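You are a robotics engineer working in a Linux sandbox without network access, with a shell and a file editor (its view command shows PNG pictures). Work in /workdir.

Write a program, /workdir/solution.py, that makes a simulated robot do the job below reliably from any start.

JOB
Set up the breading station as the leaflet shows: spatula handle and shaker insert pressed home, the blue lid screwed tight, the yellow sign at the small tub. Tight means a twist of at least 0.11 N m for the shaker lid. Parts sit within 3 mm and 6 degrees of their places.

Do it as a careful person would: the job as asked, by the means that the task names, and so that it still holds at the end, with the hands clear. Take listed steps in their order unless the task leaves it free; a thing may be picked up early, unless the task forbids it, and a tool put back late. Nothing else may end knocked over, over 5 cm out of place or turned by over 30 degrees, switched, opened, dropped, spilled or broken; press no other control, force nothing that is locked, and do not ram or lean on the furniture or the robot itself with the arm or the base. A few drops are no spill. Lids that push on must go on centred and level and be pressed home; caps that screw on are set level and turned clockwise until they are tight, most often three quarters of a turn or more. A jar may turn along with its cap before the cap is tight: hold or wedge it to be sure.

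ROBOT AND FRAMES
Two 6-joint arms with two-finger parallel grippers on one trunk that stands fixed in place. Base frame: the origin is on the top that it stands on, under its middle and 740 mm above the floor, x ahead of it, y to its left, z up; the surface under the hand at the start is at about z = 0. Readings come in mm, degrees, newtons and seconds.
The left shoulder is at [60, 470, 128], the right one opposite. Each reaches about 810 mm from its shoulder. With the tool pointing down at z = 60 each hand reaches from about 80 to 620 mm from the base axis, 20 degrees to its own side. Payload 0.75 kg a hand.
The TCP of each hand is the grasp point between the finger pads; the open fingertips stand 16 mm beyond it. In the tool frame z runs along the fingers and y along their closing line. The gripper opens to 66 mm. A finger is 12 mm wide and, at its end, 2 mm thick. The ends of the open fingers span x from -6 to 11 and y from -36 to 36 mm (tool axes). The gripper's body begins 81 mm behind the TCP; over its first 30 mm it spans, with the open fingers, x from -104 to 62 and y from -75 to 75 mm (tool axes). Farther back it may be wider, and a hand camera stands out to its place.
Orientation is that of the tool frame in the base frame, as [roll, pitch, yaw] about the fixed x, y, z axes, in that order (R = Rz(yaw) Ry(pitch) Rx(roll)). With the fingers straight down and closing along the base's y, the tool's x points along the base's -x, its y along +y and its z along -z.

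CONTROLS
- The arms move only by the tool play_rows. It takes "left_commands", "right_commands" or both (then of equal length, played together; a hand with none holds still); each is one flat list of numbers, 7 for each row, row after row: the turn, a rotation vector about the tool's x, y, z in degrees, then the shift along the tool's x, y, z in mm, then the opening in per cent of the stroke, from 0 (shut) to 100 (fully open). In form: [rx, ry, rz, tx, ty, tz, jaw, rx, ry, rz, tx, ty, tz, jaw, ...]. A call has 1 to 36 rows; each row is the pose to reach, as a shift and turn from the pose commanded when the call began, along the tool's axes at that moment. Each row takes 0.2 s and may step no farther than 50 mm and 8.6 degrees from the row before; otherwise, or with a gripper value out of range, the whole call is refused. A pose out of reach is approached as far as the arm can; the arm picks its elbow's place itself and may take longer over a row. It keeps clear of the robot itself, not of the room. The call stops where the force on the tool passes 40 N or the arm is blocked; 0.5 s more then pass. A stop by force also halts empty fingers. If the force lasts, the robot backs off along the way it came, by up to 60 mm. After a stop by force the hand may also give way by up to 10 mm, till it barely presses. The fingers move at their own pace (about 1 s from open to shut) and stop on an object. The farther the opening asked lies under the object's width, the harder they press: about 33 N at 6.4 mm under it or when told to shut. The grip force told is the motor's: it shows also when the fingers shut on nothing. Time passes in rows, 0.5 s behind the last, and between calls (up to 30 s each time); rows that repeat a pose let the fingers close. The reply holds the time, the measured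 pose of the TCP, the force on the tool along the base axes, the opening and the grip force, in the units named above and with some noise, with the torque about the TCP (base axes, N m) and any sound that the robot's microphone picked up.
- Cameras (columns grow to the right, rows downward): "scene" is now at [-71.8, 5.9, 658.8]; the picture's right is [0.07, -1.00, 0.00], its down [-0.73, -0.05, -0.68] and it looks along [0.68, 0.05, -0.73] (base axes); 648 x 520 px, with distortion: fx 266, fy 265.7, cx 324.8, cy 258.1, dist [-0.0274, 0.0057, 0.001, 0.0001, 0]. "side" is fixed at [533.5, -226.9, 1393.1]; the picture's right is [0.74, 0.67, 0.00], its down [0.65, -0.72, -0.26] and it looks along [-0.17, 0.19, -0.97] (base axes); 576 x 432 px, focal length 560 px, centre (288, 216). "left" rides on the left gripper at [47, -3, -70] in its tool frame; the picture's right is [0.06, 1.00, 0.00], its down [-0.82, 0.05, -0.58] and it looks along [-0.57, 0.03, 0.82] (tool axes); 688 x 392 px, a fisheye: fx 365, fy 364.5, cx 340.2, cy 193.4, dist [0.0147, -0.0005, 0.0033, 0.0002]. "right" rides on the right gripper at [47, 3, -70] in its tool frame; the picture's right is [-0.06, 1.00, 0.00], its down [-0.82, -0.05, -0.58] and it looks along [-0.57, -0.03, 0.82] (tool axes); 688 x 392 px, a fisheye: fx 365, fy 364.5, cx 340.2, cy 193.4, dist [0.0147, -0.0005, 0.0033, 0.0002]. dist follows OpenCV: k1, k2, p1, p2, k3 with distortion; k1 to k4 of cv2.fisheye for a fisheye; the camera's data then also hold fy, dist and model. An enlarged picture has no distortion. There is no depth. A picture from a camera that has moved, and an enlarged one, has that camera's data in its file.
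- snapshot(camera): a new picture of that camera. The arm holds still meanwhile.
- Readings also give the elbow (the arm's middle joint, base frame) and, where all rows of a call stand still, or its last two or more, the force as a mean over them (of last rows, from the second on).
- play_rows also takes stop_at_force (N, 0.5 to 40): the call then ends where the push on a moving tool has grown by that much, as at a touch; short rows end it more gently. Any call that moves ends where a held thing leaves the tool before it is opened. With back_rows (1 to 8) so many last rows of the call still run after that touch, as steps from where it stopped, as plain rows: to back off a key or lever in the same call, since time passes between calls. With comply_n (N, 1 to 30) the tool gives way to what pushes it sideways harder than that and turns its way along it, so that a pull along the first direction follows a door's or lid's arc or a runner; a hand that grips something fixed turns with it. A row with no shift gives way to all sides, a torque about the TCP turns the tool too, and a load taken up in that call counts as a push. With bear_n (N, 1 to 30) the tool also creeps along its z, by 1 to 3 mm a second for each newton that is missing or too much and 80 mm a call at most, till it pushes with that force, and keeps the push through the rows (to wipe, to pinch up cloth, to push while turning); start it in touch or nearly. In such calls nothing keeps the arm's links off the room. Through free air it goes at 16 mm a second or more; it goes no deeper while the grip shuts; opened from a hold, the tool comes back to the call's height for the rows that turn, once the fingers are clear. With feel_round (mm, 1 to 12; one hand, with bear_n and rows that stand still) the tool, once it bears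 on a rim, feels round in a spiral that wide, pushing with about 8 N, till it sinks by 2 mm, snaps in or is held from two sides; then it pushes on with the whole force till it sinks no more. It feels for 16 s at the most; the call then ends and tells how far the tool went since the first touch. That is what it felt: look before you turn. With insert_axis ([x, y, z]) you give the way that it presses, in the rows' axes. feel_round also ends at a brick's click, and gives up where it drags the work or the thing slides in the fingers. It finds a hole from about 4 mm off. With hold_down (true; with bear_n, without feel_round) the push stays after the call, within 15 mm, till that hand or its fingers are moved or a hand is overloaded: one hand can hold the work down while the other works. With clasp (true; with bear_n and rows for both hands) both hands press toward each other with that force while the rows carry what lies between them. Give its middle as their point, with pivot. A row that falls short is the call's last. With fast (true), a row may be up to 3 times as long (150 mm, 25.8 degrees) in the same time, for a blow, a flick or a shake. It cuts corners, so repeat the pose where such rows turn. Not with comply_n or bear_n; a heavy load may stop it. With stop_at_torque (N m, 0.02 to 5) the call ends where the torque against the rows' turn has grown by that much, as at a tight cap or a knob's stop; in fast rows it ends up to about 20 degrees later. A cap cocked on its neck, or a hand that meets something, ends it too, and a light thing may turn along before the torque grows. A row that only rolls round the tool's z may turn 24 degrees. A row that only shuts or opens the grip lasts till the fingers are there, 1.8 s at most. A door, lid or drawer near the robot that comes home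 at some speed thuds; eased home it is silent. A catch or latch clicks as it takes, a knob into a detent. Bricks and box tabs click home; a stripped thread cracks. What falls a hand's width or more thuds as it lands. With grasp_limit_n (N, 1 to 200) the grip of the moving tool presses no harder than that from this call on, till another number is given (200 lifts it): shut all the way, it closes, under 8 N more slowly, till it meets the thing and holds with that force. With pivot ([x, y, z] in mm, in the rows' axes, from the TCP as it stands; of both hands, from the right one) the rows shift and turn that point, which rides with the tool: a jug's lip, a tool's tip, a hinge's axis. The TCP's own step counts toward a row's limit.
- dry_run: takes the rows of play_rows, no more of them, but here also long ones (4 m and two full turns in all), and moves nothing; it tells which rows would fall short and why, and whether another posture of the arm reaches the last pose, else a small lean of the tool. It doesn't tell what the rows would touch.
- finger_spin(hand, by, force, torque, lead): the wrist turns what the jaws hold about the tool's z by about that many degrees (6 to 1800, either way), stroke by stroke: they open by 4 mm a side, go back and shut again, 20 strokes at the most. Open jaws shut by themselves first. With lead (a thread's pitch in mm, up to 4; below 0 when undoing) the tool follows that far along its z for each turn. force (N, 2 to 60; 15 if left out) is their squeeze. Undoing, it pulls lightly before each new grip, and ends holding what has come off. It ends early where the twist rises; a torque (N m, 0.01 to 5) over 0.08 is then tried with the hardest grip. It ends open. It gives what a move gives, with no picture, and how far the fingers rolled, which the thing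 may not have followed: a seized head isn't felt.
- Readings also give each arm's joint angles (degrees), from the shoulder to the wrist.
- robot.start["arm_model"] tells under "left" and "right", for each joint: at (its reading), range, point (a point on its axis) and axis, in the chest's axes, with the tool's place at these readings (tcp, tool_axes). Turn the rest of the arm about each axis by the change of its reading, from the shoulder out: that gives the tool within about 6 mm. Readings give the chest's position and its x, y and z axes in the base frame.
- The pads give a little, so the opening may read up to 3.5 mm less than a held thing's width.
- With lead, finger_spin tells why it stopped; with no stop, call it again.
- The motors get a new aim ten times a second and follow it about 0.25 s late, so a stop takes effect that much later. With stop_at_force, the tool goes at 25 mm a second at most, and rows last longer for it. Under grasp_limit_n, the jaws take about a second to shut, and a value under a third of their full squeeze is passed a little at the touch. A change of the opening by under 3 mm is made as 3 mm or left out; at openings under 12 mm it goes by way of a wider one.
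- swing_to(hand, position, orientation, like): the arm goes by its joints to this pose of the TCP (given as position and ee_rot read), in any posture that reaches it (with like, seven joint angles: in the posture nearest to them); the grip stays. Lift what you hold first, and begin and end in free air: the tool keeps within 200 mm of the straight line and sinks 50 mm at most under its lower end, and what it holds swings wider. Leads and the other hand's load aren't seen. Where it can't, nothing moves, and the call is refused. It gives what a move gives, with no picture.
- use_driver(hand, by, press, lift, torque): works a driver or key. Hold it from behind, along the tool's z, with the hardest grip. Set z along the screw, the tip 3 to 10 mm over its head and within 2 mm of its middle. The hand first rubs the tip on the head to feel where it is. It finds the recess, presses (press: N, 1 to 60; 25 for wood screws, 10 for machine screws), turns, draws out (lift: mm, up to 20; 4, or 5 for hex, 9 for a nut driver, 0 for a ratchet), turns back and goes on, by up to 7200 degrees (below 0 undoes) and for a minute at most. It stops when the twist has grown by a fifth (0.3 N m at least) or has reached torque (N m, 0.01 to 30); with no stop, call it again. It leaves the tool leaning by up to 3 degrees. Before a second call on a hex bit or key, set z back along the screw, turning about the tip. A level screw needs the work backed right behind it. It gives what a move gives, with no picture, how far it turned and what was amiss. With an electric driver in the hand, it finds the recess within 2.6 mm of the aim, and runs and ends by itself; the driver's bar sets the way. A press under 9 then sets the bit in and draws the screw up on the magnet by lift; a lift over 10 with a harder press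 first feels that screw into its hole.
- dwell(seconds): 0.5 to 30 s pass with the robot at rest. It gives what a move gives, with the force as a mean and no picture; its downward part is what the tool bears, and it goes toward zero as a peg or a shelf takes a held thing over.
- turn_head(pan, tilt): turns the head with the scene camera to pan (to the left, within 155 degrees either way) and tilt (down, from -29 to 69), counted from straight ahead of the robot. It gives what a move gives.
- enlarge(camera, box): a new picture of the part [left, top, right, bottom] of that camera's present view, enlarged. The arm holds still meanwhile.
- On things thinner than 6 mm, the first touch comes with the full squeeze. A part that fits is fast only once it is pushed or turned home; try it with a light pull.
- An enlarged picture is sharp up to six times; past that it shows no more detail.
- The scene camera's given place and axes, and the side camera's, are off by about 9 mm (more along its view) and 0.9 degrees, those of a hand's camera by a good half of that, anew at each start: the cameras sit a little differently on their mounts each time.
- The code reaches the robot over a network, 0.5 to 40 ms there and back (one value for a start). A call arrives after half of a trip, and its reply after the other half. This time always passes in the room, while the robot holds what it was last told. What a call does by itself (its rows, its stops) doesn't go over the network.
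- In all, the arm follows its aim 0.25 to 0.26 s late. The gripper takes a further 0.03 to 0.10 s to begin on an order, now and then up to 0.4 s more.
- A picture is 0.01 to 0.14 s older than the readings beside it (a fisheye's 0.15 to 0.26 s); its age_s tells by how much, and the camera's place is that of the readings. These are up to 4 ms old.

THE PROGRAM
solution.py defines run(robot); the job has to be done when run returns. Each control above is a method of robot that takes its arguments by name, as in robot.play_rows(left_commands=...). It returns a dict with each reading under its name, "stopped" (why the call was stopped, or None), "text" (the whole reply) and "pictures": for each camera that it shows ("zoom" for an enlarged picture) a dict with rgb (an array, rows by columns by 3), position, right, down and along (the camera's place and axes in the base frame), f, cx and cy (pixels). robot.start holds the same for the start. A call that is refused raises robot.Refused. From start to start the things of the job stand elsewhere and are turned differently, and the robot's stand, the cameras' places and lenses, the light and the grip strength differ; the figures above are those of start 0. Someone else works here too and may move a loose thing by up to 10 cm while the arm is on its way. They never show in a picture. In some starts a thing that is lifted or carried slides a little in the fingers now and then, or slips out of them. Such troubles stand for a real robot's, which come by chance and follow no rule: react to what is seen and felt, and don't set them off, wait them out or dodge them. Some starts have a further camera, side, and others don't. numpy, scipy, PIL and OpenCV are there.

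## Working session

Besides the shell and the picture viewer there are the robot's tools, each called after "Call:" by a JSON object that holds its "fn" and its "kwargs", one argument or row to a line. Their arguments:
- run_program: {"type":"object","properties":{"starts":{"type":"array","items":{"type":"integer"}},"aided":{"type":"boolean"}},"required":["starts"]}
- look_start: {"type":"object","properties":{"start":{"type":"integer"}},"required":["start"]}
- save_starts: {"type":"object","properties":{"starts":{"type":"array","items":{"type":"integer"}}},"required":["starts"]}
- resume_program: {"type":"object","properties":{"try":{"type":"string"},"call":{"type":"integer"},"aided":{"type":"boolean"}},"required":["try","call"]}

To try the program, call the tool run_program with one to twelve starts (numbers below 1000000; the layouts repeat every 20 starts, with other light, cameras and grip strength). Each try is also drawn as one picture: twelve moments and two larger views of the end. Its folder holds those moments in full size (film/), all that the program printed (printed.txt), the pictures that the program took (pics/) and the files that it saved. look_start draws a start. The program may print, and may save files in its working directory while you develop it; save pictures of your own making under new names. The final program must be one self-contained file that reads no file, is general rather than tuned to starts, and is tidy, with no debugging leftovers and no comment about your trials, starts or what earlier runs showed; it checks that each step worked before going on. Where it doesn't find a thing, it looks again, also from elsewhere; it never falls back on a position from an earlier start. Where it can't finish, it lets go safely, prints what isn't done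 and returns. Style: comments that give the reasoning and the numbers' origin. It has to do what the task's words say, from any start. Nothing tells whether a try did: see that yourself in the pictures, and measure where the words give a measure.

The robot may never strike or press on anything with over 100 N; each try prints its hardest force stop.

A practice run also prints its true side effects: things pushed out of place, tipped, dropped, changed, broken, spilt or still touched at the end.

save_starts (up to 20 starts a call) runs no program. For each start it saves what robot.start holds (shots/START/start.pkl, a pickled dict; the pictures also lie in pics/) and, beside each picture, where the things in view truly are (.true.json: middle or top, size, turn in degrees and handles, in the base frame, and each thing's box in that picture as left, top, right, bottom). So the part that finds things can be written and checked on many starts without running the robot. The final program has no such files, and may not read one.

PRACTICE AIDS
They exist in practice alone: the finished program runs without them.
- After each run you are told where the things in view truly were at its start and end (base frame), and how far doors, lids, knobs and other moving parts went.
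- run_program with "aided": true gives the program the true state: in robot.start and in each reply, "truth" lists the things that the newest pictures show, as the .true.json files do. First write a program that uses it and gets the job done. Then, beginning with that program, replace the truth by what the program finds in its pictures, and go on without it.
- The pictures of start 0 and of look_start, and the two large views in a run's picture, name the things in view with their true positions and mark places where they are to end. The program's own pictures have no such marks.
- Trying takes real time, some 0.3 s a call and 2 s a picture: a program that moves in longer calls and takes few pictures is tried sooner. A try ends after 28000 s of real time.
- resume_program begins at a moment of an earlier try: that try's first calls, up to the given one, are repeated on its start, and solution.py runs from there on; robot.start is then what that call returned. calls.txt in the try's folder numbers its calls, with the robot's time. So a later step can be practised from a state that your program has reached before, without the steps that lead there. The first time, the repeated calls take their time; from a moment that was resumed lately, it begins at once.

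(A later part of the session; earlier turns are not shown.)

```bash
cd /workdir && cat src/d_vision.py src/e_belief.py
```

```text
# ---------------------------------------------------------------------------------------------
# Vision: a shape's edges are laid over a picture and moved till they lie on the picture's edges.
# ---------------------------------------------------------------------------------------------

class Lens:
    def __init__(self, data):
        axes = np.c_[data["right"], data["down"], data["along"]]
        self.stated = pose(data["position"], Rotation.from_matrix(axes).as_matrix())
        self.focal = np.array([data["f"], data.get("fy", data["f"])])
        self.centre = np.array([data["cx"], data["cy"]]) - 0.5  # array indices count from a pixel's middle
        self.model, self.dist = data.get("model"), data.get("dist")
        self.size = np.array(data["rgb"].shape[1::-1])

    def project(self, points):
        """Pixels of points given in the camera's axes."""
        x, y, z = points[..., 0], points[..., 1], points[..., 2]
        if self.model == "fisheye":
            radius = np.sqrt(x * x + y * y) + 1e-9
            angle = np.arctan2(radius, z)
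            square = np.minimum(angle * angle, 2.0)
            k = [float(v) for v in self.dist]
            scale = angle * (1 + square * (k[0] + square * (k[1] + square * (k[2] + square * k[3])))) / radius
            x, y = x * scale, y * scale
        else:
            z = np.maximum(z, 1.0)
            x, y = x / z, y / z
            if self.model == "radial":
                k1, k2, p1, p2 = (float(v) for v in self.dist[:4])
                square = x * x + y * y
                scale = 1 + square * (k1 + square * k2)
                x, y = (x * scale + 2 * p1 * x * y + p2 * (square + 2 * x * x),
                        y * scale + 2 * p2 * x * y + p1 * (square + 2 * y * y))
        return np.stack([x * float(self.focal[0]) + float(self.centre[0]), y * float(self.focal[1]) + float(self.centre[1])], -1)

    def inside(self, pixels, margin=3):
        return ((pixels >= margin) & (pixels <= self.size - 1 - margin)).all(-1)


class Picture(Lens):
    BINS = 8  # directions in which edges are told apart

    def __init__(self, data):
        super().__init__(data)
        self.rgb = data["rgb"]  #DBG
        # Logarithms make an edge equally strong in light and in shade; the offset keeps the grain of dark parts down.
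        red, green, blue = cv2.split(np.log(cv2.GaussianBlur(data["rgb"].astype(np.float32), (0, 0), 0.9) + 25))
        self.colour = cv2.merge([(red + green + blue) / 3, 1.2 * (red - green), 1.2 * ((red + green) / 2 - blue)])
        self.slopes = [cv2.Sobel(self.colour, cv2.CV_32F, *order, scale=0.125) for order in ((1, 0), (0, 1))]
        self.grain = max(float(np.median(np.linalg.norm(self.slopes[0][::3, ::3], axis=2))), 0.002)
        self.maps = {}

    def likeness(self, strength):
        """0 to 1: how far a colour slope stands out of the grain."""
        return strength ** 2 / (strength ** 2 + (3 * self.grain + 0.004) ** 2)

    def edge_map(self, cell):
        """For each direction, how much of an edge lies within about one cell (a power of two, in pixels)."""
        if cell not in self.maps:
            if cell == 1:
                dx, dy = self.slopes
                xx, xy, yy = (cv2.transform(a * b, np.ones((1, 3), np.float32)) for a, b in ((dx, dx), (dx, dy), (dy, dy)))
                layers = []
                for k in range(self.BINS):
                    angle = 2 * np.pi * k / self.BINS
                    lead = (xx - yy) * float(np.cos(angle)) + xy * float(2 * np.sin(angle))
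                    aligned = np.maximum(lead, 0) / (xx + yy + 1e-9)
                    layers.append((self.likeness(np.sqrt(xx + yy)) * aligned ** 3 * 255).astype(np.uint8))
                peaks = np.array(layers)
            else:
                self.edge_map(cell // 2)
                finer = self.maps[cell // 2][0]
                finer = np.pad(finer, ((0, 0), (0, finer.shape[1] % 2), (0, finer.shape[2] % 2)))
                peaks = np.maximum(np.maximum(finer[:, ::2, ::2], finer[:, 1::2, ::2]),
                                   np.maximum(finer[:, ::2, 1::2], finer[:, 1::2, 1::2]))
            soft = np.array([cv2.GaussianBlur(layer, (3, 3), 0.7) for layer in peaks])
            # The border stands for all that lies outside the picture: neither for nor against a match.
            self.maps[cell] = peaks, np.pad(soft, ((0, 0), (1, 1), (1, 1)), constant_values=int(soft.mean()) + 25)
        return self.maps[cell][1]

    def edginess(self, pixels, ways, cell):
        """0 to 1 for each pixel: whether an edge that runs its way lies within about one cell."""
        layers = self.edge_map(cell)
        _, rows, columns = layers.shape
        layer = np.rint(np.arctan2(ways[..., 0], -ways[..., 1]) * (self.BINS / np.pi)).astype(np.int32) % self.BINS
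        column = np.clip((pixels[..., 0] + 0.5) / cell + 1, 0, columns - 1).astype(np.int32)
        row = np.clip((pixels[..., 1] + 0.5) / cell + 1, 0, rows - 1).astype(np.int32)
        return layers.take((layer * rows + row) * columns + column) / np.float32(255)

    def sample(self, image, pixels):
        pixels = pixels.astype(np.float32)
        return cv2.remap(image, pixels[..., 0], pixels[..., 1], cv2.INTER_LINEAR, borderMode=cv2.BORDER_REPLICATE)

    def tinted(self, tint):
        """0 to 1 for each pixel: how near it is to a colour. Shade and glare change a colour's strength most."""
        whiten = np.linalg.inv(root_of(np.diag([0.09, 0.13]) ** 2 + 0.05 * np.outer(tint, tint)))
        off = cv2.transform(self.colour, np.c_[np.zeros(2), whiten, -whiten @ tint])
        return np.exp(-0.5 * (off[..., 0] ** 2 + off[..., 1] ** 2))

    def nearest_edges(self, pixels, normals, reach):
        """For each pixel, the offset along its normal of the best edge within reach, and that edge's likeness."""
        steps = np.arange(-np.ceil(reach) - 1, np.ceil(reach) + 1.1, 0.5)
        line = pixels[:, None] + steps[:, None] * normals[:, None]
        along = normals[:, None, ::-1] * [1, -1]
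        dx, dy = (sum(self.sample(slope, line + k * along) for k in (-2, 0, 2)) / 3 for slope in self.slopes)
        across = np.linalg.norm(dx * normals[:, None, :1] + dy * normals[:, None, 1:], axis=2)
        sideways = np.linalg.norm(dx * along[..., :1] + dy * along[..., 1:], axis=2)
        middle, before, after = across[:, 1:-1], across[:, :-2], across[:, 2:]
        peak = (middle >= before) & (middle > after) & (sideways[:, 1:-1] < 0.7 * middle)
        merit = peak * self.likeness(middle) * middle ** 0.4 * np.exp(-(steps[1:-1] / reach) ** 2 * 1.5)
        rows, best = np.arange(len(pixels)), merit.argmax(1)
        a, b, c = before[rows, best], middle[rows, best], after[rows, best]
        offsets = steps[1:-1][best] + 0.25 * np.clip((c - a) / np.maximum(2 * b - a - c, 1e-9), -1, 1)
        return offsets, peak[rows, best] * self.likeness(b)


def hidden(points, faces):
    """Which points (camera axes) lie behind one of the faces."""
    rays = unit(points).astype(np.float32)
    normal = unit(np.cross(faces[:, 2] - faces[:, 0], faces[:, 3] - faces[:, 1]))
    height = np.einsum("ij,ij->i", normal, faces[:, 0])
    # Only faces turned to the camera and near the points' line of sight can matter.
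    sight = unit(rays.mean(0))
    middles = unit(faces.mean(1))
    spans = np.arccos(np.clip(np.einsum("ijk,ik->ij", unit(faces), middles).min(1), -1, 1))
    near = np.arccos(np.clip(middles @ sight, -1, 1)) < spans + np.arccos(np.clip((rays @ sight).min(), -1, 1))
    keep = near & (height < 0)
    faces, normal, height = faces[keep], normal[keep].astype(np.float32), height[keep].astype(np.float32)
    # The point is brought 0.8 mm nearer, so that the faces it lies on do not hide it.
    behind = (points - 0.8 * rays).astype(np.float32) @ normal.T < height
    for k in range(4):
        behind &= rays @ np.cross(faces[:, k], faces[:, (k + 1) % 4]).T.astype(np.float32) <= 0
    return behind.any(1)


class Outline:
    """Points on those edges of a shape that a camera sees; poses are the shape's in the camera's axes."""

    def __init__(self, picture, shape, place, screens, count=260, margin=3):
        self.picture = picture
        ends = apply(place, shape.edges)
        facing = np.einsum("ijk,ik->ij", shape.normals @ place[:3, :3].T, unit(ends.mean(1))) < 0
        trust = np.where(facing.all(1), shape.trust[:, 1], shape.trust[:, 0]) * facing.any(1)
        # Candidates lie evenly along the edges, about a millimetre apart; they are thinned out in the picture.
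        length = np.linalg.norm(ends[:, 1] - ends[:, 0], axis=1) * (trust > 0)
        run = np.cumsum(length)
        marks = (np.arange(1200) + 0.5) * run[-1] / 1200
        edge = np.minimum(np.searchsorted(run, marks), len(run) - 1)
        share = 1 - (run[edge] - marks) / np.maximum(length[edge], 1e-9)
        way = shape.edges[edge, 1] - shape.edges[edge, 0]
        self.points, self.ways, self.trust = shape.edges[edge, 0] + way * share[:, None], unit(way), trust[edge]
        self.outward = unit(shape.normals[edge].sum(1))
        local = apply(place, self.points)
        pixels = picture.project(local)
        extent = np.linalg.norm(picture.project(apply(place, self.points + self.ways * 0.1)) - pixels, axis=1) * run[-1] / 120
        extent *= picture.inside(pixels, margin) & (local[:, 2] > 15)
        self.keep(self.spread(extent, 2 * count))
        if len(self.points):
            faces = np.concatenate([apply(place, shape.faces), screens])
            self.keep(np.flatnonzero(~hidden(apply(place, self.points), faces)))
        self.keep(self.spread(np.full(len(self.points), 3.0), count))

    @staticmethod
    def spread(extent, count):
        """Indices of at most count points, at least 3 pixels apart."""
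        run = np.cumsum(extent)
        if not len(run) or run[-1] < 3:
            return np.zeros(0, int)
        return np.unique(np.searchsorted(run, np.arange(1.5, run[-1], max(3.0, run[-1] / count))))

    def keep(self, index):
        for name in ("points", "ways", "trust", "outward"):
            setattr(self, name, getattr(self, name)[index])

    def lay(self, place):
        """Pixels, their normals, and how far each moves along its normal per mm and degree of the shape."""
        local = apply(place, self.points)
        pixels = self.picture.project(local)
        slope = np.stack([self.picture.project(local + axis * 0.01) - pixels for axis in np.eye(3)], -1) * 100
        way = unit(np.einsum("ijk,ik->ij", slope, self.ways @ place[:3, :3].T))
        normals = way[:, ::-1] * [1, -1]
        pull = np.einsum("ij,ijk->ik", normals, slope)
        return pixels, normals, np.c_[pull, np.radians(np.cross(local - place[:3, 3], pull))]

    def weigh(self, place, covariance):
        """Points that alone fix some way of moving, like those on a slot's short ends, count for more."""
        moves = self.lay(place)[2] @ root_of(covariance)
        leverage = np.einsum("ij,ji->i", moves, np.linalg.solve((moves.T * self.trust) @ moves / len(moves) + np.eye(6), moves.T))
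        self.worth = self.trust * np.clip((leverage + 0.01) / (np.median(leverage) + 0.01), 0.5, 5.0) ** 0.8
        self.worth /= self.worth.sum()

    def scores(self, place, steps, cell):
        """How well the outline lies on the picture's edges after each of many steps."""
        both = (np.r_[self.points, self.points + self.ways] @ place[:3, :3].T).astype(np.float32)
        count, out = len(self.points), []
        for part in np.array_split(steps, len(steps) // 400 + 1):
            turns = Rotation.from_rotvec(part[:, 3:], degrees=True).as_matrix().astype(np.float32)
            pixels = self.picture.project(both @ turns.transpose(0, 2, 1) + (place[:3, 3] + part[:, None, :3]).astype(np.float32))
            out.append(self.picture.edginess(pixels[:, :count], pixels[:, count:] - pixels[:, :count], cell) @ self.worth)
        return np.concatenate(out)

    def slid_scores(self, place, shifts, cell, every=1):
        """The same for shifts alone, which is quicker, and from every so many points."""
        local = apply(place, self.points[::every])
        ways = self.picture.project(local + self.ways[::every] @ place[:3, :3].T) - self.picture.project(local)
        pixels = self.picture.project(local.astype(np.float32) + shifts[:, None].astype(np.float32))
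        return self.picture.edginess(pixels, ways, cell) @ self.trust[::every] / self.trust[::every].sum()


def root_of(covariance):
    values, vectors = np.linalg.eigh(covariance)
    return vectors * np.sqrt(np.maximum(values, 1e-10))


def search(picture, shape, place, covariance, screens, keep, effort=6000):
    """Steps from the expected pose at which the shape may lie, best first.
    The ways in which the pose is uncertain are tried from coarse to fine."""
    outline = Outline(picture, shape, place, screens, count=160, margin=-20)
    if len(outline.points) < 12:
        return []
    outline.weigh(place, covariance)
    root = root_of(covariance)
    moves = outline.lay(place)[2] @ root
    _, spread, axes = np.linalg.svd(moves / np.sqrt(len(moves)), full_matrices=False)
    spread = np.maximum(spread, 1e-3)  # pixels per standard deviation
    if spread[0] < 1.2:
        return [np.zeros(6)]
    root = root @ axes.T
    cell = 1
    while cell < 16 and np.prod(np.maximum(5 * spread / cell, 1)) > effort:
        cell *= 2
    random = np.random.default_rng(0)
    count = int(np.clip(1.5 * np.prod(np.maximum(5 * spread / cell, 1)), 150, 5 * effort))
    tries = random.uniform(-1, 1, (count, 6)) * np.where(spread > cell / 4, 3.0, 0.0)
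    tries[0] = 0

    def best(tries, cell, number):
        score = outline.scores(place, tries @ root.T, cell) - 0.004 * (tries ** 2).sum(1)
        order, chosen = np.argsort(-score)[:600], []
        while len(order) and len(chosen) < number:
            chosen.append(order[0])
            order = order[np.linalg.norm((tries[order] - tries[order[0]]) * spread, axis=1) > cell + 0.5]
        return tries[chosen], score[chosen]

    tries, score = best(tries, cell, 30)
    for cell in [c for c in (16, 8, 4, 2, 1) if c <= cell] + [1]:
        jitter = random.normal(size=(len(tries), 50, 6)) * np.minimum(0.6 * cell / spread, 0.8)
        jitter[:, 0] = 0
        tries, score = best((tries[:, None] + jitter).reshape(-1, 6), cell, 10 + cell)
    return [root @ t for t, s in zip(tries[:keep], score[:keep]) if s > score[0] - 0.12]


class Match:
    """A shape drawn onto a picture's edges from a first guess (Gauss-Newton, held by the prior)."""

    def __init__(self, picture, shape, place, covariance, screens, step):
        prior = np.linalg.inv(covariance + 1e-8 * np.eye(6))
        self.step, self.quality, self.merit, self.count = step, 0.0, -1.0, 0
        for reaches in ((4.0, 3.0), (2.5, 2.0, 2.0)):
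            outline = Outline(picture, shape, moved(place, self.step), screens)
            if len(outline.points) < 12:
                return
            for reach in reaches:
                pixels, normals, moves = outline.lay(moved(place, self.step))
                offsets, likeness = picture.nearest_edges(pixels, normals, reach)
                # An edge is good to 0.4 pixel, the shapes to 0.15 mm; neighbours err alike, so all count as 40 at most.
                scatter = np.hypot(0.4, 0.15 * np.linalg.norm(moves[:, :3], axis=1))
                # The shape may be 0.35 mm thicker or thinner along each axis, which must not pass for distance or turn.
                swell = 0.35 * (moves[:, :3] @ moved(place, self.step)[:3, :3]) * outline.outward
                left = offsets
                for _ in range(4):
                    agree = 1 / (1 + (left / np.maximum(scatter, reach / 3)) ** 2) ** 2
                    weight = outline.trust * likeness * agree / scatter ** 2 * min(0.4, 40 / len(moves))
                    swelling = np.linalg.solve((swell.T * weight) @ swell + np.eye(3), swell.T * weight)
                    weighed = moves.T * weight - (moves.T * weight) @ swell @ swelling
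                    self.information, pull = weighed @ moves, weighed @ offsets
                    change = np.linalg.solve(self.information + prior, pull - prior @ self.step)
                    left = offsets - moves @ change
                    left = left - swell @ (swelling @ left)
                self.evidence = pull + self.information @ self.step
                self.step = self.step + change
        self.outline, self.offsets, self.weight = outline, left, weight
        fits = likeness * np.exp(-0.5 * (self.offsets / (scatter + 0.5)) ** 2)
        self.count = len(moves)
        outline.weigh(place, covariance)
        self.quality = float(fits @ outline.worth)
        self.surprise = float(self.step @ prior @ self.step)
        self.merit = self.quality - 0.004 * self.surprise


def match(picture, shape, place, covariance, screens, keep=4):
    """The best match of a shape near its expected pose, or None if too little of it is in view."""
    found = [Match(picture, shape, place, covariance, screens, step)
             for step in search(picture, shape, place, covariance, screens, keep)]
    best = max(found, key=lambda m: m.merit, default=None)
    return best if best is not None and best.merit > -1 else None


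# ---------------------------------------------------------------------------------------------
# Belief: one Kalman filter over the cameras' mounts, the arms' errors and the things' poses.
# Every picture so also calibrates the arm that took it or that shows in it.
# ---------------------------------------------------------------------------------------------

def scatter_of(*deviations):
    return np.diag(np.square(np.array(deviations, float)))


class Frame:
    """A pose in a parent's axes; its errors are a shift and a turn in those axes."""
    size = 6

    def __init__(self, parent, local):
        self.parent, self.local = parent, local

    def slope(self):
        return np.eye(6)

    def correct(self, step):
        self.local = moved(self.local, step)


class Linkage:
    """The tool in the axes of its arm's foot; its errors are the joints' zeros and two links' lengths."""
    size = 8

    def __init__(self, parent, kinematics):
        self.parent, self.true = parent, copy.copy(kinematics)
        self.reading, self.zeros = np.zeros(6), np.zeros(6)

    @property
    def joints(self):
        return self.reading + self.zeros

    @property
    def local(self):
        return self.true.tool(self.joints)

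    def slope(self):
        links = unit(np.diff(self.true.chain(self.joints)[1][1:4], axis=0))
        return np.c_[self.true.jacobian(self.joints), np.r_[links.T, np.zeros((3, 2))]]

    def correct(self, step):
        self.zeros = self.zeros + step[:6]
        self.true.upper += step[6]
        self.true.fore += step[7]


class Belief:
    def __init__(self):
        self.frames, self.slots, self.covariance = {}, {}, np.zeros((0, 0))

    def put(self, name, frame, scatter):
        """Enters a frame whose errors have nothing to do with any others."""
        if name not in self.slots:
            self.slots[name] = slice(len(self.covariance), len(self.covariance) + frame.size)
            self.covariance = np.pad(self.covariance, (0, frame.size))
        slot = self.slots[name]
        self.covariance[slot], self.covariance[:, slot] = 0, 0
        self.covariance[slot, slot], self.frames[name] = scatter, frame

    def forget(self, name):
        del self.frames[name]

    def loosen(self, name, scatter):
        self.covariance[self.slots[name], self.slots[name]] += scatter

    def pose(self, name):
        return np.eye(4) if name is None else self.pose(self.frames[name].parent) @ self.frames[name].local

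    def traced(self, name):
        """A frame's pose, and how it depends on all the errors."""
        if name is None:
            return np.eye(4), np.zeros((6, len(self.covariance)))
        frame = self.frames[name]
        parent, slope = self.traced(frame.parent)
        own = parent @ frame.local
        slope = carried(own[:3, 3] - parent[:3, 3]) @ slope
        slope[:, self.slots[name]] += in_axes(parent) @ frame.slope()
        return own, slope

    def relative(self, name, base):
        """The same for one frame as seen from another."""
        (own, slope), (other, other_slope) = self.traced(name), self.traced(base)
        return inverse(other) @ own, in_axes(other).T @ (slope - carried(own[:3, 3] - other[:3, 3]) @ other_slope)

    def scatter(self, name, base):
        slope = self.relative(name, base)[1]
        return slope @ self.covariance @ slope.T

    def hang(self, name, parent):
        """Lets a frame ride with another parent from now on, keeping what is known of it."""
        local, slope = self.relative(name, parent)
        change = np.eye(len(self.covariance))
        change[self.slots[name]] = slope
        self.covariance, self.frames[name] = change @ self.covariance @ change.T, Frame(parent, local)

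    def learn(self, slope, scatter, information, evidence):
        """Takes in a measurement of a relative pose that had the given slope and was expected with that scatter."""
        gain = self.covariance @ slope.T @ np.linalg.inv(np.eye(6) + information @ scatter)
        for name, frame in self.frames.items():
            frame.correct(gain[self.slots[name]] @ evidence)
        shrunk = self.covariance - gain @ information @ slope @ self.covariance
        self.covariance = (shrunk + shrunk.T) / 2

    def assume(self, name, base, expected, scatter):
        """Takes in what is known without looking, such as that a thing stands on the table."""
        local, slope = self.relative(name, base)
        information = np.linalg.inv(scatter)
        self.learn(slope, slope @ self.covariance @ slope.T, information, information @ difference(local, expected))

    def rides_on(self, name, parent):
        return name is not None and (name == parent or self.rides_on(self.frames[name].parent, parent))

    def things(self):
        return [name for name in THINGS if name in self.frames]

    def blocks(self, names):
        return np.concatenate([np.zeros((0, 8, 3))] + [apply(self.pose(name), THINGS[name].blocks) for name in names])
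```

```bash
cd /workdir && cat src/f_arm.py src/g_sight.py
```

```text
# ---------------------------------------------------------------------------------------------
# The arms. "Joints" are always the true angles; the readings lack the zeros that the belief finds.
# ---------------------------------------------------------------------------------------------

class Trouble(Exception):
    """A step did not go as planned."""


class Arm:
    def __init__(self, cell, name):
        self.cell, self.name, self.camera = cell, name, name + " camera"
        start, belief = cell.robot.start, cell.belief
        self.model = Kinematics(start["arm_model"][name], np.array(start["chest position"]))
        self.linkage = Linkage(name + " foot", self.model)
        self.take(start)
        self.mount = inverse(self.reading) @ Lens(start["pictures"][name]).stated
        # Spreads of the errors of foot, joint zeros, link lengths and camera mount, as calibrations of both arms gave them.
        foot, axes = carried(-self.model.shoulder), in_axes(self.mount)
        belief.put(name + " foot", Frame(None, np.eye(4)), foot @ scatter_of(3, 3, 3, 0.45, 0.45, 0.45) @ foot.T)
        belief.put(name, self.linkage, scatter_of(1.1, 1.1, 1.1, 2.4, 1.4, 2.4, 1.3, 1.3))
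        belief.put(self.camera, Frame(name, self.mount), axes @ scatter_of(3, 3, 5.5, 0.36, 0.36, 0.36) @ axes.T)
        self.heading, self.jaw, self.grasp, self.held_at = np.zeros(6), self.opening, None, 0.0
        self.command = self.command_for(self.joints, self.heading)

    def take(self, reply):
        angles = Rotation.from_euler("xyz", reply[self.name + "_ee_rot"], degrees=True)
        self.reading = pose(reply[self.name + "_position"], angles.as_matrix())
        self.linkage.reading = self.model.joints(self.reading)
        self.opening = reply[self.name + "_grip_width"]

    @property
    def joints(self):
        return self.linkage.joints

    @property
    def tool(self):
        return self.cell.belief.pose(self.name)

    @property
    def load(self):
        return next((name for name in THINGS if name in self.cell.belief.frames and self.cell.belief.frames[name].parent == self.name), None)

    def tool_at(self, joints):
        return self.cell.belief.pose(self.linkage.parent) @ self.linkage.true.tool(joints)

    def joints_for(self, tool):
        return self.linkage.true.joints(inverse(self.cell.belief.pose(self.linkage.parent)) @ tool)

    def within(self, tool, span):
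        """Whether the wrist would be no farther than this from the shoulder."""
        return np.linalg.norm(tool[:3, 3] - tool[:3, 2] * self.model.hand - self.model.shoulder) < span

    def strain(self, joints):
        """0 in an easy posture, rising toward a straight or folded elbow, a straight wrist or a joint's end."""
        reading = joints - self.linkage.zeros
        spare = np.minimum(reading - self.model.limits[:, 0], self.model.limits[:, 1] - reading).min()
        shares = np.array([(70 - reading[2]) / 36, (reading[2] - 135) / 20, (40 - reading[4]) / 22, (25 - spare) / 19])
        return np.inf if shares.max() > 1 else 3 * (np.maximum(shares, 0) ** 2).sum()

    def blocks(self, joints, opening):
        """The fingers' blocks, and those of the gripper's body and the two links."""
        tool, points, axes = self.linkage.true.chain(joints)
        links = [beam(points[k], points[k + 1], axes[1], 80, 90) for k in (1, 2)]
        foot = self.cell.belief.pose(self.linkage.parent)
        return apply(foot @ tool, finger_blocks(round(opening))), apply(foot, np.r_[apply(tool, BODY), links])

    def command_for(self, joints, heading):
        """What the motors must be told so that the joints come to rest here after moving in the given directions.
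        They sag in proportion to the moment arms of upper arm, forearm and hand (in m), and friction holds them
        back by a band; both were fitted to readings of slow moves."""
        tool, points, axes = self.model.chain(joints)
        masses = np.array([points[1:3].mean(0), points[2:4].mean(0), apply(tool, [-8, 0, -110])])
        beyond = np.arange(6)[:, None] < [2, 4, 6]
        moment = (np.einsum("ijk,ik->ij", np.cross(masses - points[:, None], -Z), axes) * beyond).sum(1) / 1000
        band = np.array([0.22, 0.18 + 0.57 * abs(moment[1]), 0.5, 0.12, 0.1, 0.3])
        return joints - self.linkage.zeros - moment * [0, 1.24, 1.38, 3.2, 4.1, -4.0] + band * heading

    def play(self, commands, **options):
        start = inverse(self.model.tool(self.command))
        steps = [start @ self.model.tool(command) for command in commands]
        rows = [np.r_[turn_of(step), step[:3, 3], np.clip(100 * self.jaw / STROKE, 0, 100)] for step in steps]
        reply = self.cell.call("play_rows", **{self.name + "_commands": np.ravel(rows).tolist()}, **options)
        reply["stopped"] = reply["stopped"] or next((key for key in reply if "out of reach" in key), None)
        self.command = self.linkage.reading if reply["stopped"] else commands[-1]
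        self.cell.check_loads()
        return reply["stopped"]

    def spaced(self, stations, step, angle=7.0):
        """Joint angles from the first station (left out) to the last, with the tool's steps within the limits."""
        out = []
        for a, b in zip(stations, stations[1:]):
            rates = np.array([self.model.jacobian(a + (b - a) * share) @ (b - a) for share in (0, 0.25, 0.5, 0.75, 1)])
            count = 1.05 * (np.linalg.norm(rates.reshape(-1, 2, 3), axis=2) / [step, angle]).max()
            out += list(np.linspace(a, b, int(count) + 2)[1:])
        return out

    def follow(self, stations, step=40.0, touching=False, **options):
        """Runs through joint stations at step mm a row. Returns why it was stopped, or None."""
        path = self.spaced([self.joints] + list(stations), step, min(7.0, step / 2))
        while path:
            # The rows of one call are all counted from its start, so an error in the command grows with the way.
            before, start, commands = self.joints, self.tool, [self.command]
            at = before
            while path and len(commands) < 25 and np.linalg.norm(difference(start, self.tool_at(at))[3:]) < 90:
                self.heading = np.where(np.abs(path[0] - at) > 0.01, np.sign(path[0] - at), self.heading)
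                at = path.pop(0)
                commands += self.spaced([commands[-1], self.command_for(at, self.heading)], 49.0, 8.3)
            stopped = self.play(commands[1:], **options)
            note(f"         lag {difference(self.tool_at(at), self.tool).round(1)}")  #DBG
            if stopped:
                return stopped
            if not touching:
                self.resync(np.abs(self.joints - before) > 0.15)
        return None

    def resync(self, sliding=True):
        """A joint that has just slid lies at the edge of its band, and any other within it; that tells the command."""
        ahead, behind = self.command_for(self.joints, 1.5), self.command_for(self.joints, -1.5)
        self.command = np.where(sliding, self.command_for(self.joints, self.heading), np.clip(self.command, behind, ahead))

    def line(self, goal, start=None):
        """Joint stations along a straight way of the tool."""
        start = self.tool if start is None else start
        count = int(np.linalg.norm(goal[:3, 3] - start[:3, 3]) / 25) + 1
        return [self.joints_for(between(start, goal, (k + 1) / count)) for k in range(count)]

    def nudge(self, shift, point):
        """A fine shift, in free air, of a point that rides with the tool. The wrist's joints stick and slip by half a
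        degree, so only the three big joints move."""
        rates = carried(point - self.tool[:3, 3]) @ self.linkage.true.jacobian(self.joints)
        before, change = self.joints, np.r_[np.linalg.solve(rates[:3, :3], shift), 0, 0, 0]
        moving = np.abs(change) > 0.04
        # A joint that turns back overshoots if it is given its whole band at once.
        heading = np.sign(change) * np.where(np.sign(change) == self.heading, 1.0, 0.75)
        goal = np.where(moving, self.command_for(before + change, heading), self.command)
        if self.play(self.spaced([self.command, goal], 5.0) + [goal]):
            raise Trouble(f"the {self.name} hand met something")
        went = (self.joints - before) * np.sign(change)
        note(f"         nudge {change[:3].round(2)} went {went[:3].round(2)} rev {(moving & (np.sign(change) != self.heading))[:3].astype(int)}")  #DBG
        sliding = moving & (went > 0.07)
        self.heading = np.where(sliding, np.sign(change), self.heading)
        self.resync(sliding)

    def settle_at(self, goal, tolerance, point):
        """Brings a point (tool axes) to where it lies with the tool at goal, within a tolerance across and one in height."""
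        for _ in range(6):
            at = apply(self.tool, point)
            miss = apply(goal, point) - at
            note(f"      settle {self.name} {miss.round(1)} turn {difference(self.tool, goal)[3:].round(1)}")  #DBG
            if np.linalg.norm(miss / np.repeat(tolerance, (2, 1))) < 1:
                break
            self.nudge(0.85 * miss, at)

    def downward(self):
        """Straight down as the rows must give it: in the axes of the commanded tool, which lacks the joints' zeros."""
        down = np.r_[-self.cell.belief.pose(self.linkage.parent)[2, :3], 0, 0, 0]
        rates = self.model.jacobian(self.joints - self.linkage.zeros) @ np.linalg.solve(self.linkage.true.jacobian(self.joints), down)
        return (unit(rates[:3]) @ self.model.tool(self.command)[:3, :3]).tolist()

    def bear(self, force, rows=5, **options):
        """Presses straight down with a force; the push stays till it is eased."""
        return self.play([self.command] * rows, bear_n=force, insert_axis=self.downward(), **options)

    def ease(self):
        """Takes all push off the tool, which would else spring on by up to 25 mm when the fingers open."""
        if not self.bear(1, comply_n=1.5):
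            self.resync(False)

    def grip(self, opening, **options):
        self.jaw = opening
        self.play([self.command] * 2, **options)


# ---------------------------------------------------------------------------------------------
# Sight: taking pictures, following known things in them, and seeking things that are not known.
# ---------------------------------------------------------------------------------------------

GOOD_MATCH = 0.45  # true matches reach 0.5 to 0.9, chance ones stay under 0.4
SUPPORTS = {"board": BOARD_TOP, "utensil tray": TRAY_FLOOR, "tub tray": TRAY_FLOOR}
FURNITURE = (*SUPPORTS, "leaflet")
SIGNS = ("yellow sign", "orange sign")
IN_STANDS = ("spatula head", "spatula handle", *SIGNS)  # these may lean a little
WORK_MIDDLE = np.array([400.0, 0, 0])  # of the table's part that the arms reach


class Cell:
    """The robot with its belief."""

    def __init__(self, robot):
        self.robot, self.belief, self.at_rest, self.sounds = robot, Belief(), True, ""
        self.doubtful = set()  # things that are no longer where the belief has them
        self.arms = {name: Arm(self, name) for name in ("left", "right")}
        self.lenses = {name: Lens(robot.start["pictures"][name]) for name in ("scene", "left", "right")}
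        self.belief.put("head", Frame(None, self.lenses["scene"].stated), np.zeros((6, 6)))
        self.belief.put("scene camera", Frame("head", np.eye(4)), scatter_of(6, 6, 10, 0.7, 0.7, 0.7))

    def call(self, control, **arguments):
        reply = getattr(self.robot, control)(**arguments)
        for arm in self.arms.values():
            before = arm.linkage.reading
            arm.take(reply)
            # What the error model leaves out grows with the way that the joints have gone.
            way = np.abs(arm.linkage.reading - before).sum()
            self.belief.loosen(arm.name, way / 100 * scatter_of(0.04, 0.04, 0.04, 0.08, 0.08, 0.08, 0, 0))
        self.at_rest = control == "dwell"
        self.sounds += str(reply.get("heard", ""))
        return reply

    def check_loads(self):
        """Fingers that have shut farther than on their load have lost it."""
        for arm in self.arms.values():
            name = arm.load
            if name and arm.opening < max(arm.held_at - 4, arm.held_at / 2):
                self.belief.hang(name, None)
                self.doubtful.add(name)
                raise Trouble(f"the {name} slipped out of the fingers")

    def other(self, arm):
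        return self.arms["left" if arm.name == "right" else "right"]

    def picture(self, camera, around=None):
        """A picture, enlarged about some points if they are given; its pose is the belief's frame "view"."""
        if not self.at_rest:
            self.call("dwell", seconds=0.5)  # the arm still creeps by half a millimetre when a move returns
            self.check_loads()
        box = None if around is None else self.box(camera, around)
        if box is None:
            picture = Picture(self.robot.snapshot(camera=camera)["pictures"][camera])
        else:
            picture = Picture(self.robot.enlarge(camera=camera, box=box)["pictures"]["zoom"])
        if camera == "scene" and box is None:
            self.belief.frames["head"].local = picture.stated
        nominal = self.belief.pose("head") if camera == "scene" else self.arms[camera].reading @ self.arms[camera].mount
        aim = pose(rotation=(inverse(nominal) @ picture.stated)[:3, :3])
        shake = (0.05, 0.01) if camera == "scene" else (0.25, 0.07)
        self.belief.put("view", Frame(camera + " camera", aim), scatter_of(*np.repeat(shake, 3)))
        note_picture(self, camera, picture)  #DBG
        return picture

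    def box(self, camera, points):
        lens, local = self.lenses[camera], apply(inverse(self.belief.pose(camera + " camera")), points)
        pixels = lens.project(local)
        half = np.maximum(np.ptp(pixels, axis=0) / 2 + 6, lens.size.min() / 12)
        if local[:, 2].min() < 20 or half.max() > 0.45 * lens.size.min():
            return None
        middle = np.clip((pixels.min(0) + pixels.max(0)) / 2, half, lens.size - half)
        return np.r_[middle - half, middle + half].tolist()

    def corners(self, name, margin=0.0):
        thing = THINGS[name]
        return apply(self.belief.pose(name), thing.corners + margin * np.sign(thing.corners - thing.middle))

    def screens(self, but, behind):
        """Faces of all that may hide something, but for one thing or pair of fingers and the arm behind the camera."""
        faces = [apply(self.belief.pose(name), THINGS[name].shape.faces) for name in self.belief.things()
                 if name != but and name not in self.doubtful]
        for arm in self.arms.values():
            if arm.name != but:
                faces.append(apply(arm.tool, finger_shape(arm.opening).faces))
            if arm is not behind:
                faces.append(faces_of(arm.blocks(arm.joints, arm.opening)[1]))
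        return np.concatenate(faces)

    def screens_in_view(self, but):
        behind = next((arm for arm in self.arms.values() if self.belief.rides_on("view", arm.name)), None)
        return apply(inverse(self.belief.pose("view")), self.screens(but, behind))

    def fit(self, picture, name, narrow=False):
        """Matches a thing, or a hand's fingers, near where the belief has it. Returns the match and what learn needs."""
        shape = finger_shape(self.arms[name].opening) if name in self.arms else THINGS[name].shape
        place, slope = self.belief.relative(name, "view")
        # No shape is exact, so each view of it has a small error of its own.
        own = (0.35, 0.4) if name in self.arms else (1.2, 0.3) if name in (*STANDS, "leaflet") else (0.15, 0.12)
        scatter = slope @ self.belief.covariance @ slope.T + scatter_of(*np.repeat(own, 3))
        if narrow:
            found = Match(picture, shape, place, scatter, self.screens_in_view(name), np.zeros(6))
        else:
            found = match(picture, shape, place, scatter, self.screens_in_view(name))
        note_match(self, picture, name, found, place)  #DBG
        return found, slope, scatter

    def observe(self, picture, name, least=GOOD_MATCH):
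        """Learns from a thing in a picture. True if it is there, False if it is not, None if the picture cannot tell."""
        found, slope, scatter = self.fit(picture, name)
        if found is None or found.count < 25:
            return None
        if found.quality < least or found.surprise > 40:
            return False
        self.belief.learn(slope, scatter, found.information, found.evidence)
        return True

    def look(self, camera, names, around=None):
        picture = self.picture(camera, around)
        return {name: self.observe(picture, name) for name in names if name in self.belief.frames}

    def is_over(self, support, points):
        if support not in self.belief.frames:
            return np.zeros(len(points), bool)
        return (np.abs(apply(inverse(self.belief.pose(support)), points)[:, :2]) < THINGS[support].high[:2]).all(1)

    def support_at(self, point):
        return next((name for name in SUPPORTS if self.is_over(name, point[None])[0]), None)

    def ground(self, points):
        """Height of the table, tray or board at some points."""
        return np.max([level * self.is_over(name, points) for name, level in SUPPORTS.items()], axis=0)

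    def candidates(self, picture, name, middle, radius, rest):
        """Poses within a circle of the table, turned about the vertical from a resting pose, where a thing's colour and
        outline fit the picture. Each comes with its score and with the coarseness of the grid that was tried."""
        thing, view = THINGS[name], inverse(self.belief.pose("view"))
        corners = apply(rest, thing.corners)
        rest = shifted(rest, -np.r_[corners.mean(0)[:2], corners[:, 2].min()])
        pixel = apply(view, np.r_[middle[:2], 0])[2] / picture.focal[0]
        cell = int(2 ** np.clip(np.round(np.log2(np.sort(thing.high - thing.low)[1] / pixel / 16)), 1, 4))
        pitch = cell * pixel
        ticks = np.arange(-radius, radius + 1, pitch)
        grid = np.array(np.meshgrid(ticks, ticks, 0)).reshape(3, -1).T
        grid = grid[np.linalg.norm(grid, axis=1) <= radius] + np.r_[middle[:2], 0]
        ground = self.ground(grid)
        if name in FURNITURE:
            grid = grid[(ground == 0) & (np.abs(grid[:, 0] - WORK_MIDDLE[0]) < 300)]
        else:
            grid[:, 2] = ground
        grid = grid[picture.inside(picture.project(apply(view, grid + apply(rest, thing.middle))))]
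        if name in TINTS and len(grid):
            spots = apply(rest, thing.middle + np.outer([-0.3, 0, 0.3], Z) * thing.high[2])
            pixels = picture.project(apply(view, grid[:, None] + spots))
            tint = cv2.blur(picture.tinted(TINTS[name]), (3 * cell,) * 2 if name in FURNITURE else (3, 3))
            grid = grid[tint[tuple(np.clip(pixels, 0, picture.size - 1).astype(int).T[::-1])].max(0) > 0.3]
        period = thing.period if tilt_of(rest) < 1 else 360
        turns = int(np.radians(period) * np.linalg.norm(np.ptp(corners, axis=0)[:2]) / 2.5 / pitch) + 1
        found = []
        for yaw in np.arange(turns if len(grid) else 0) * period / turns:
            turned, anchor = pose(rotation=Z * yaw) @ rest, np.median(grid, axis=0)
            place = view @ shifted(turned, anchor)
            outline = Outline(picture, thing.shape, place, np.zeros((0, 4, 3)), count=120, margin=-500)
            if len(outline.points) < 12:
                continue
            shifts = (grid - anchor) @ view[:3, :3].T
            better = np.argsort(-outline.slid_scores(place, shifts, cell, every=4))[:100 + len(grid) // 20]
            scores = outline.slid_scores(place, shifts[better], cell)
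            found += [(scores[k], shifted(turned, grid[better[k]]), (pitch, period / turns)) for k in np.argsort(-scores)[:12]]
        return found

    def seek(self, picture, name, middle, radius, rests=(np.eye(4),), tries=4):
        """The best pose for a thing in a picture as (quality, pose), or None. The belief is left as it was."""
        found = sorted((c for rest in rests for c in self.candidates(picture, name, middle, radius, rest)), key=lambda c: -c[0])
        tried, best = [], None
        for score, guess, (pitch, step) in found:
            corners = apply(guess, THINGS[name].corners)
            if any(np.linalg.norm(corners - other, axis=1).max() < 3 * pitch for other in tried) or self.taken(name, guess, 1.5 * pitch):
                continue
            if len(tried) == tries or (best and score < 0.75 * found[0][0]):
                break
            tried.append(corners)
            fit = self.try_at(picture, name, guess, pitch, step)
            note(f"      seek {name} {guess[:3, 3].round()} {yaw_of(guess):.0f} {score:.2f} -> {fit[0]:.2f}")  #DBG
            if fit[0] > (best[0] if best else GOOD_MATCH):
                best = fit
        return best

    def try_at(self, picture, name, guess, shift, yaw):
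        """Quality and pose of a thing's best match near a guess that may be off by some shift and yaw."""
        known, view = self.belief.traced("view")
        # The guess takes up the camera's error across the table, but not that of its height and tilt.
        slope = np.diag([0, 0, 1, 1, 1, 0]) @ carried(guess[:3, 3] - known[:3, 3]) @ view
        scatter = slope @ self.belief.covariance @ slope.T + scatter_of(0.7 * shift, 0.7 * shift, 1, 1, 1, 0.7 * yaw + 0.1)
        place = inverse(known) @ guess
        fit = match(picture, THINGS[name].shape, place, in_axes(known).T @ scatter @ in_axes(known), self.screens_in_view(name), keep=1)
        return (0.0, guess) if fit is None or fit.count < 25 else (fit.quality, known @ moved(place, fit.step))

    def colour_at(self, picture, name, place):
        """0 to 1: how far the picture has a thing's colour where its upper half would be."""
        spots = apply(inverse(self.belief.pose("view")) @ place, np.outer([0.6, 0.7, 0.8, 0.9], Z) * THINGS[name].high[2])
        return float(picture.sample(picture.tinted(TINTS[name]), picture.project(spots)[None]).mean())

    def taken(self, name, place, slack):
        """Whether a thing at this pose would lie in another one; trays, board and leaflet don't share any ground."""
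        if name in FURNITURE:
            others = [apply(self.belief.pose(other), THINGS[other].corners * [1, 1, 50]) for other in self.belief.things()
                      if other != name and other in FURNITURE]
            return bool(others) and least_gap(apply(place, THINGS[name].corners * [1, 1, 50])[None], np.array(others)) < -10 - slack
        others = self.belief.blocks([other for other in self.belief.things() if other not in (name, *SUPPORTS, *self.doubtful)])
        return len(others) > 0 and least_gap(apply(place, THINGS[name].blocks), others) < -4 - slack

    def enter(self, picture, name, place):
        """Puts a thing that was found into the belief, as well known as the picture shows it and resting on its ground."""
        view = self.belief.pose("view")
        self.belief.put(name, Frame("view", inverse(view) @ place), scatter_of(8, 8, 15, 2, 2, 2))
        found, slope, scatter = self.fit(picture, name, narrow=True)
        if found.count:
            self.belief.learn(slope, scatter, found.information, found.evidence)
        self.belief.hang(name, None)
        place = self.belief.pose(name)
        up = np.argmax(np.abs(place[2, :3]))
        level = pose(rotation=np.degrees(np.cross(place[:3, up] * np.sign(place[2, up]), Z)))[:3, :3] @ place[:3, :3]
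        height = (0 if name in FURNITURE else self.ground(place[None, :3, 3])[0]) - (THINGS[name].corners @ level[2]).min()
        play = (0.2, 0.05, 0.05) if name in FURNITURE else (0.6, 1.5, 1.5) if name in IN_STANDS else (0.6, 0.3, 0.3)
        self.belief.assume(name, None, pose(np.r_[place[:2, 3], height], level), scatter_of(1e3, 1e3, *play, 1e3))
        if name not in FURNITURE:
            self.belief.hang(name, self.support_at(place[:3, 3]))
        note(f"   enter {name} {self.belief.pose(name)[:3, 3].round(1)} {yaw_of(self.belief.pose(name)):.1f}")  #DBG
```

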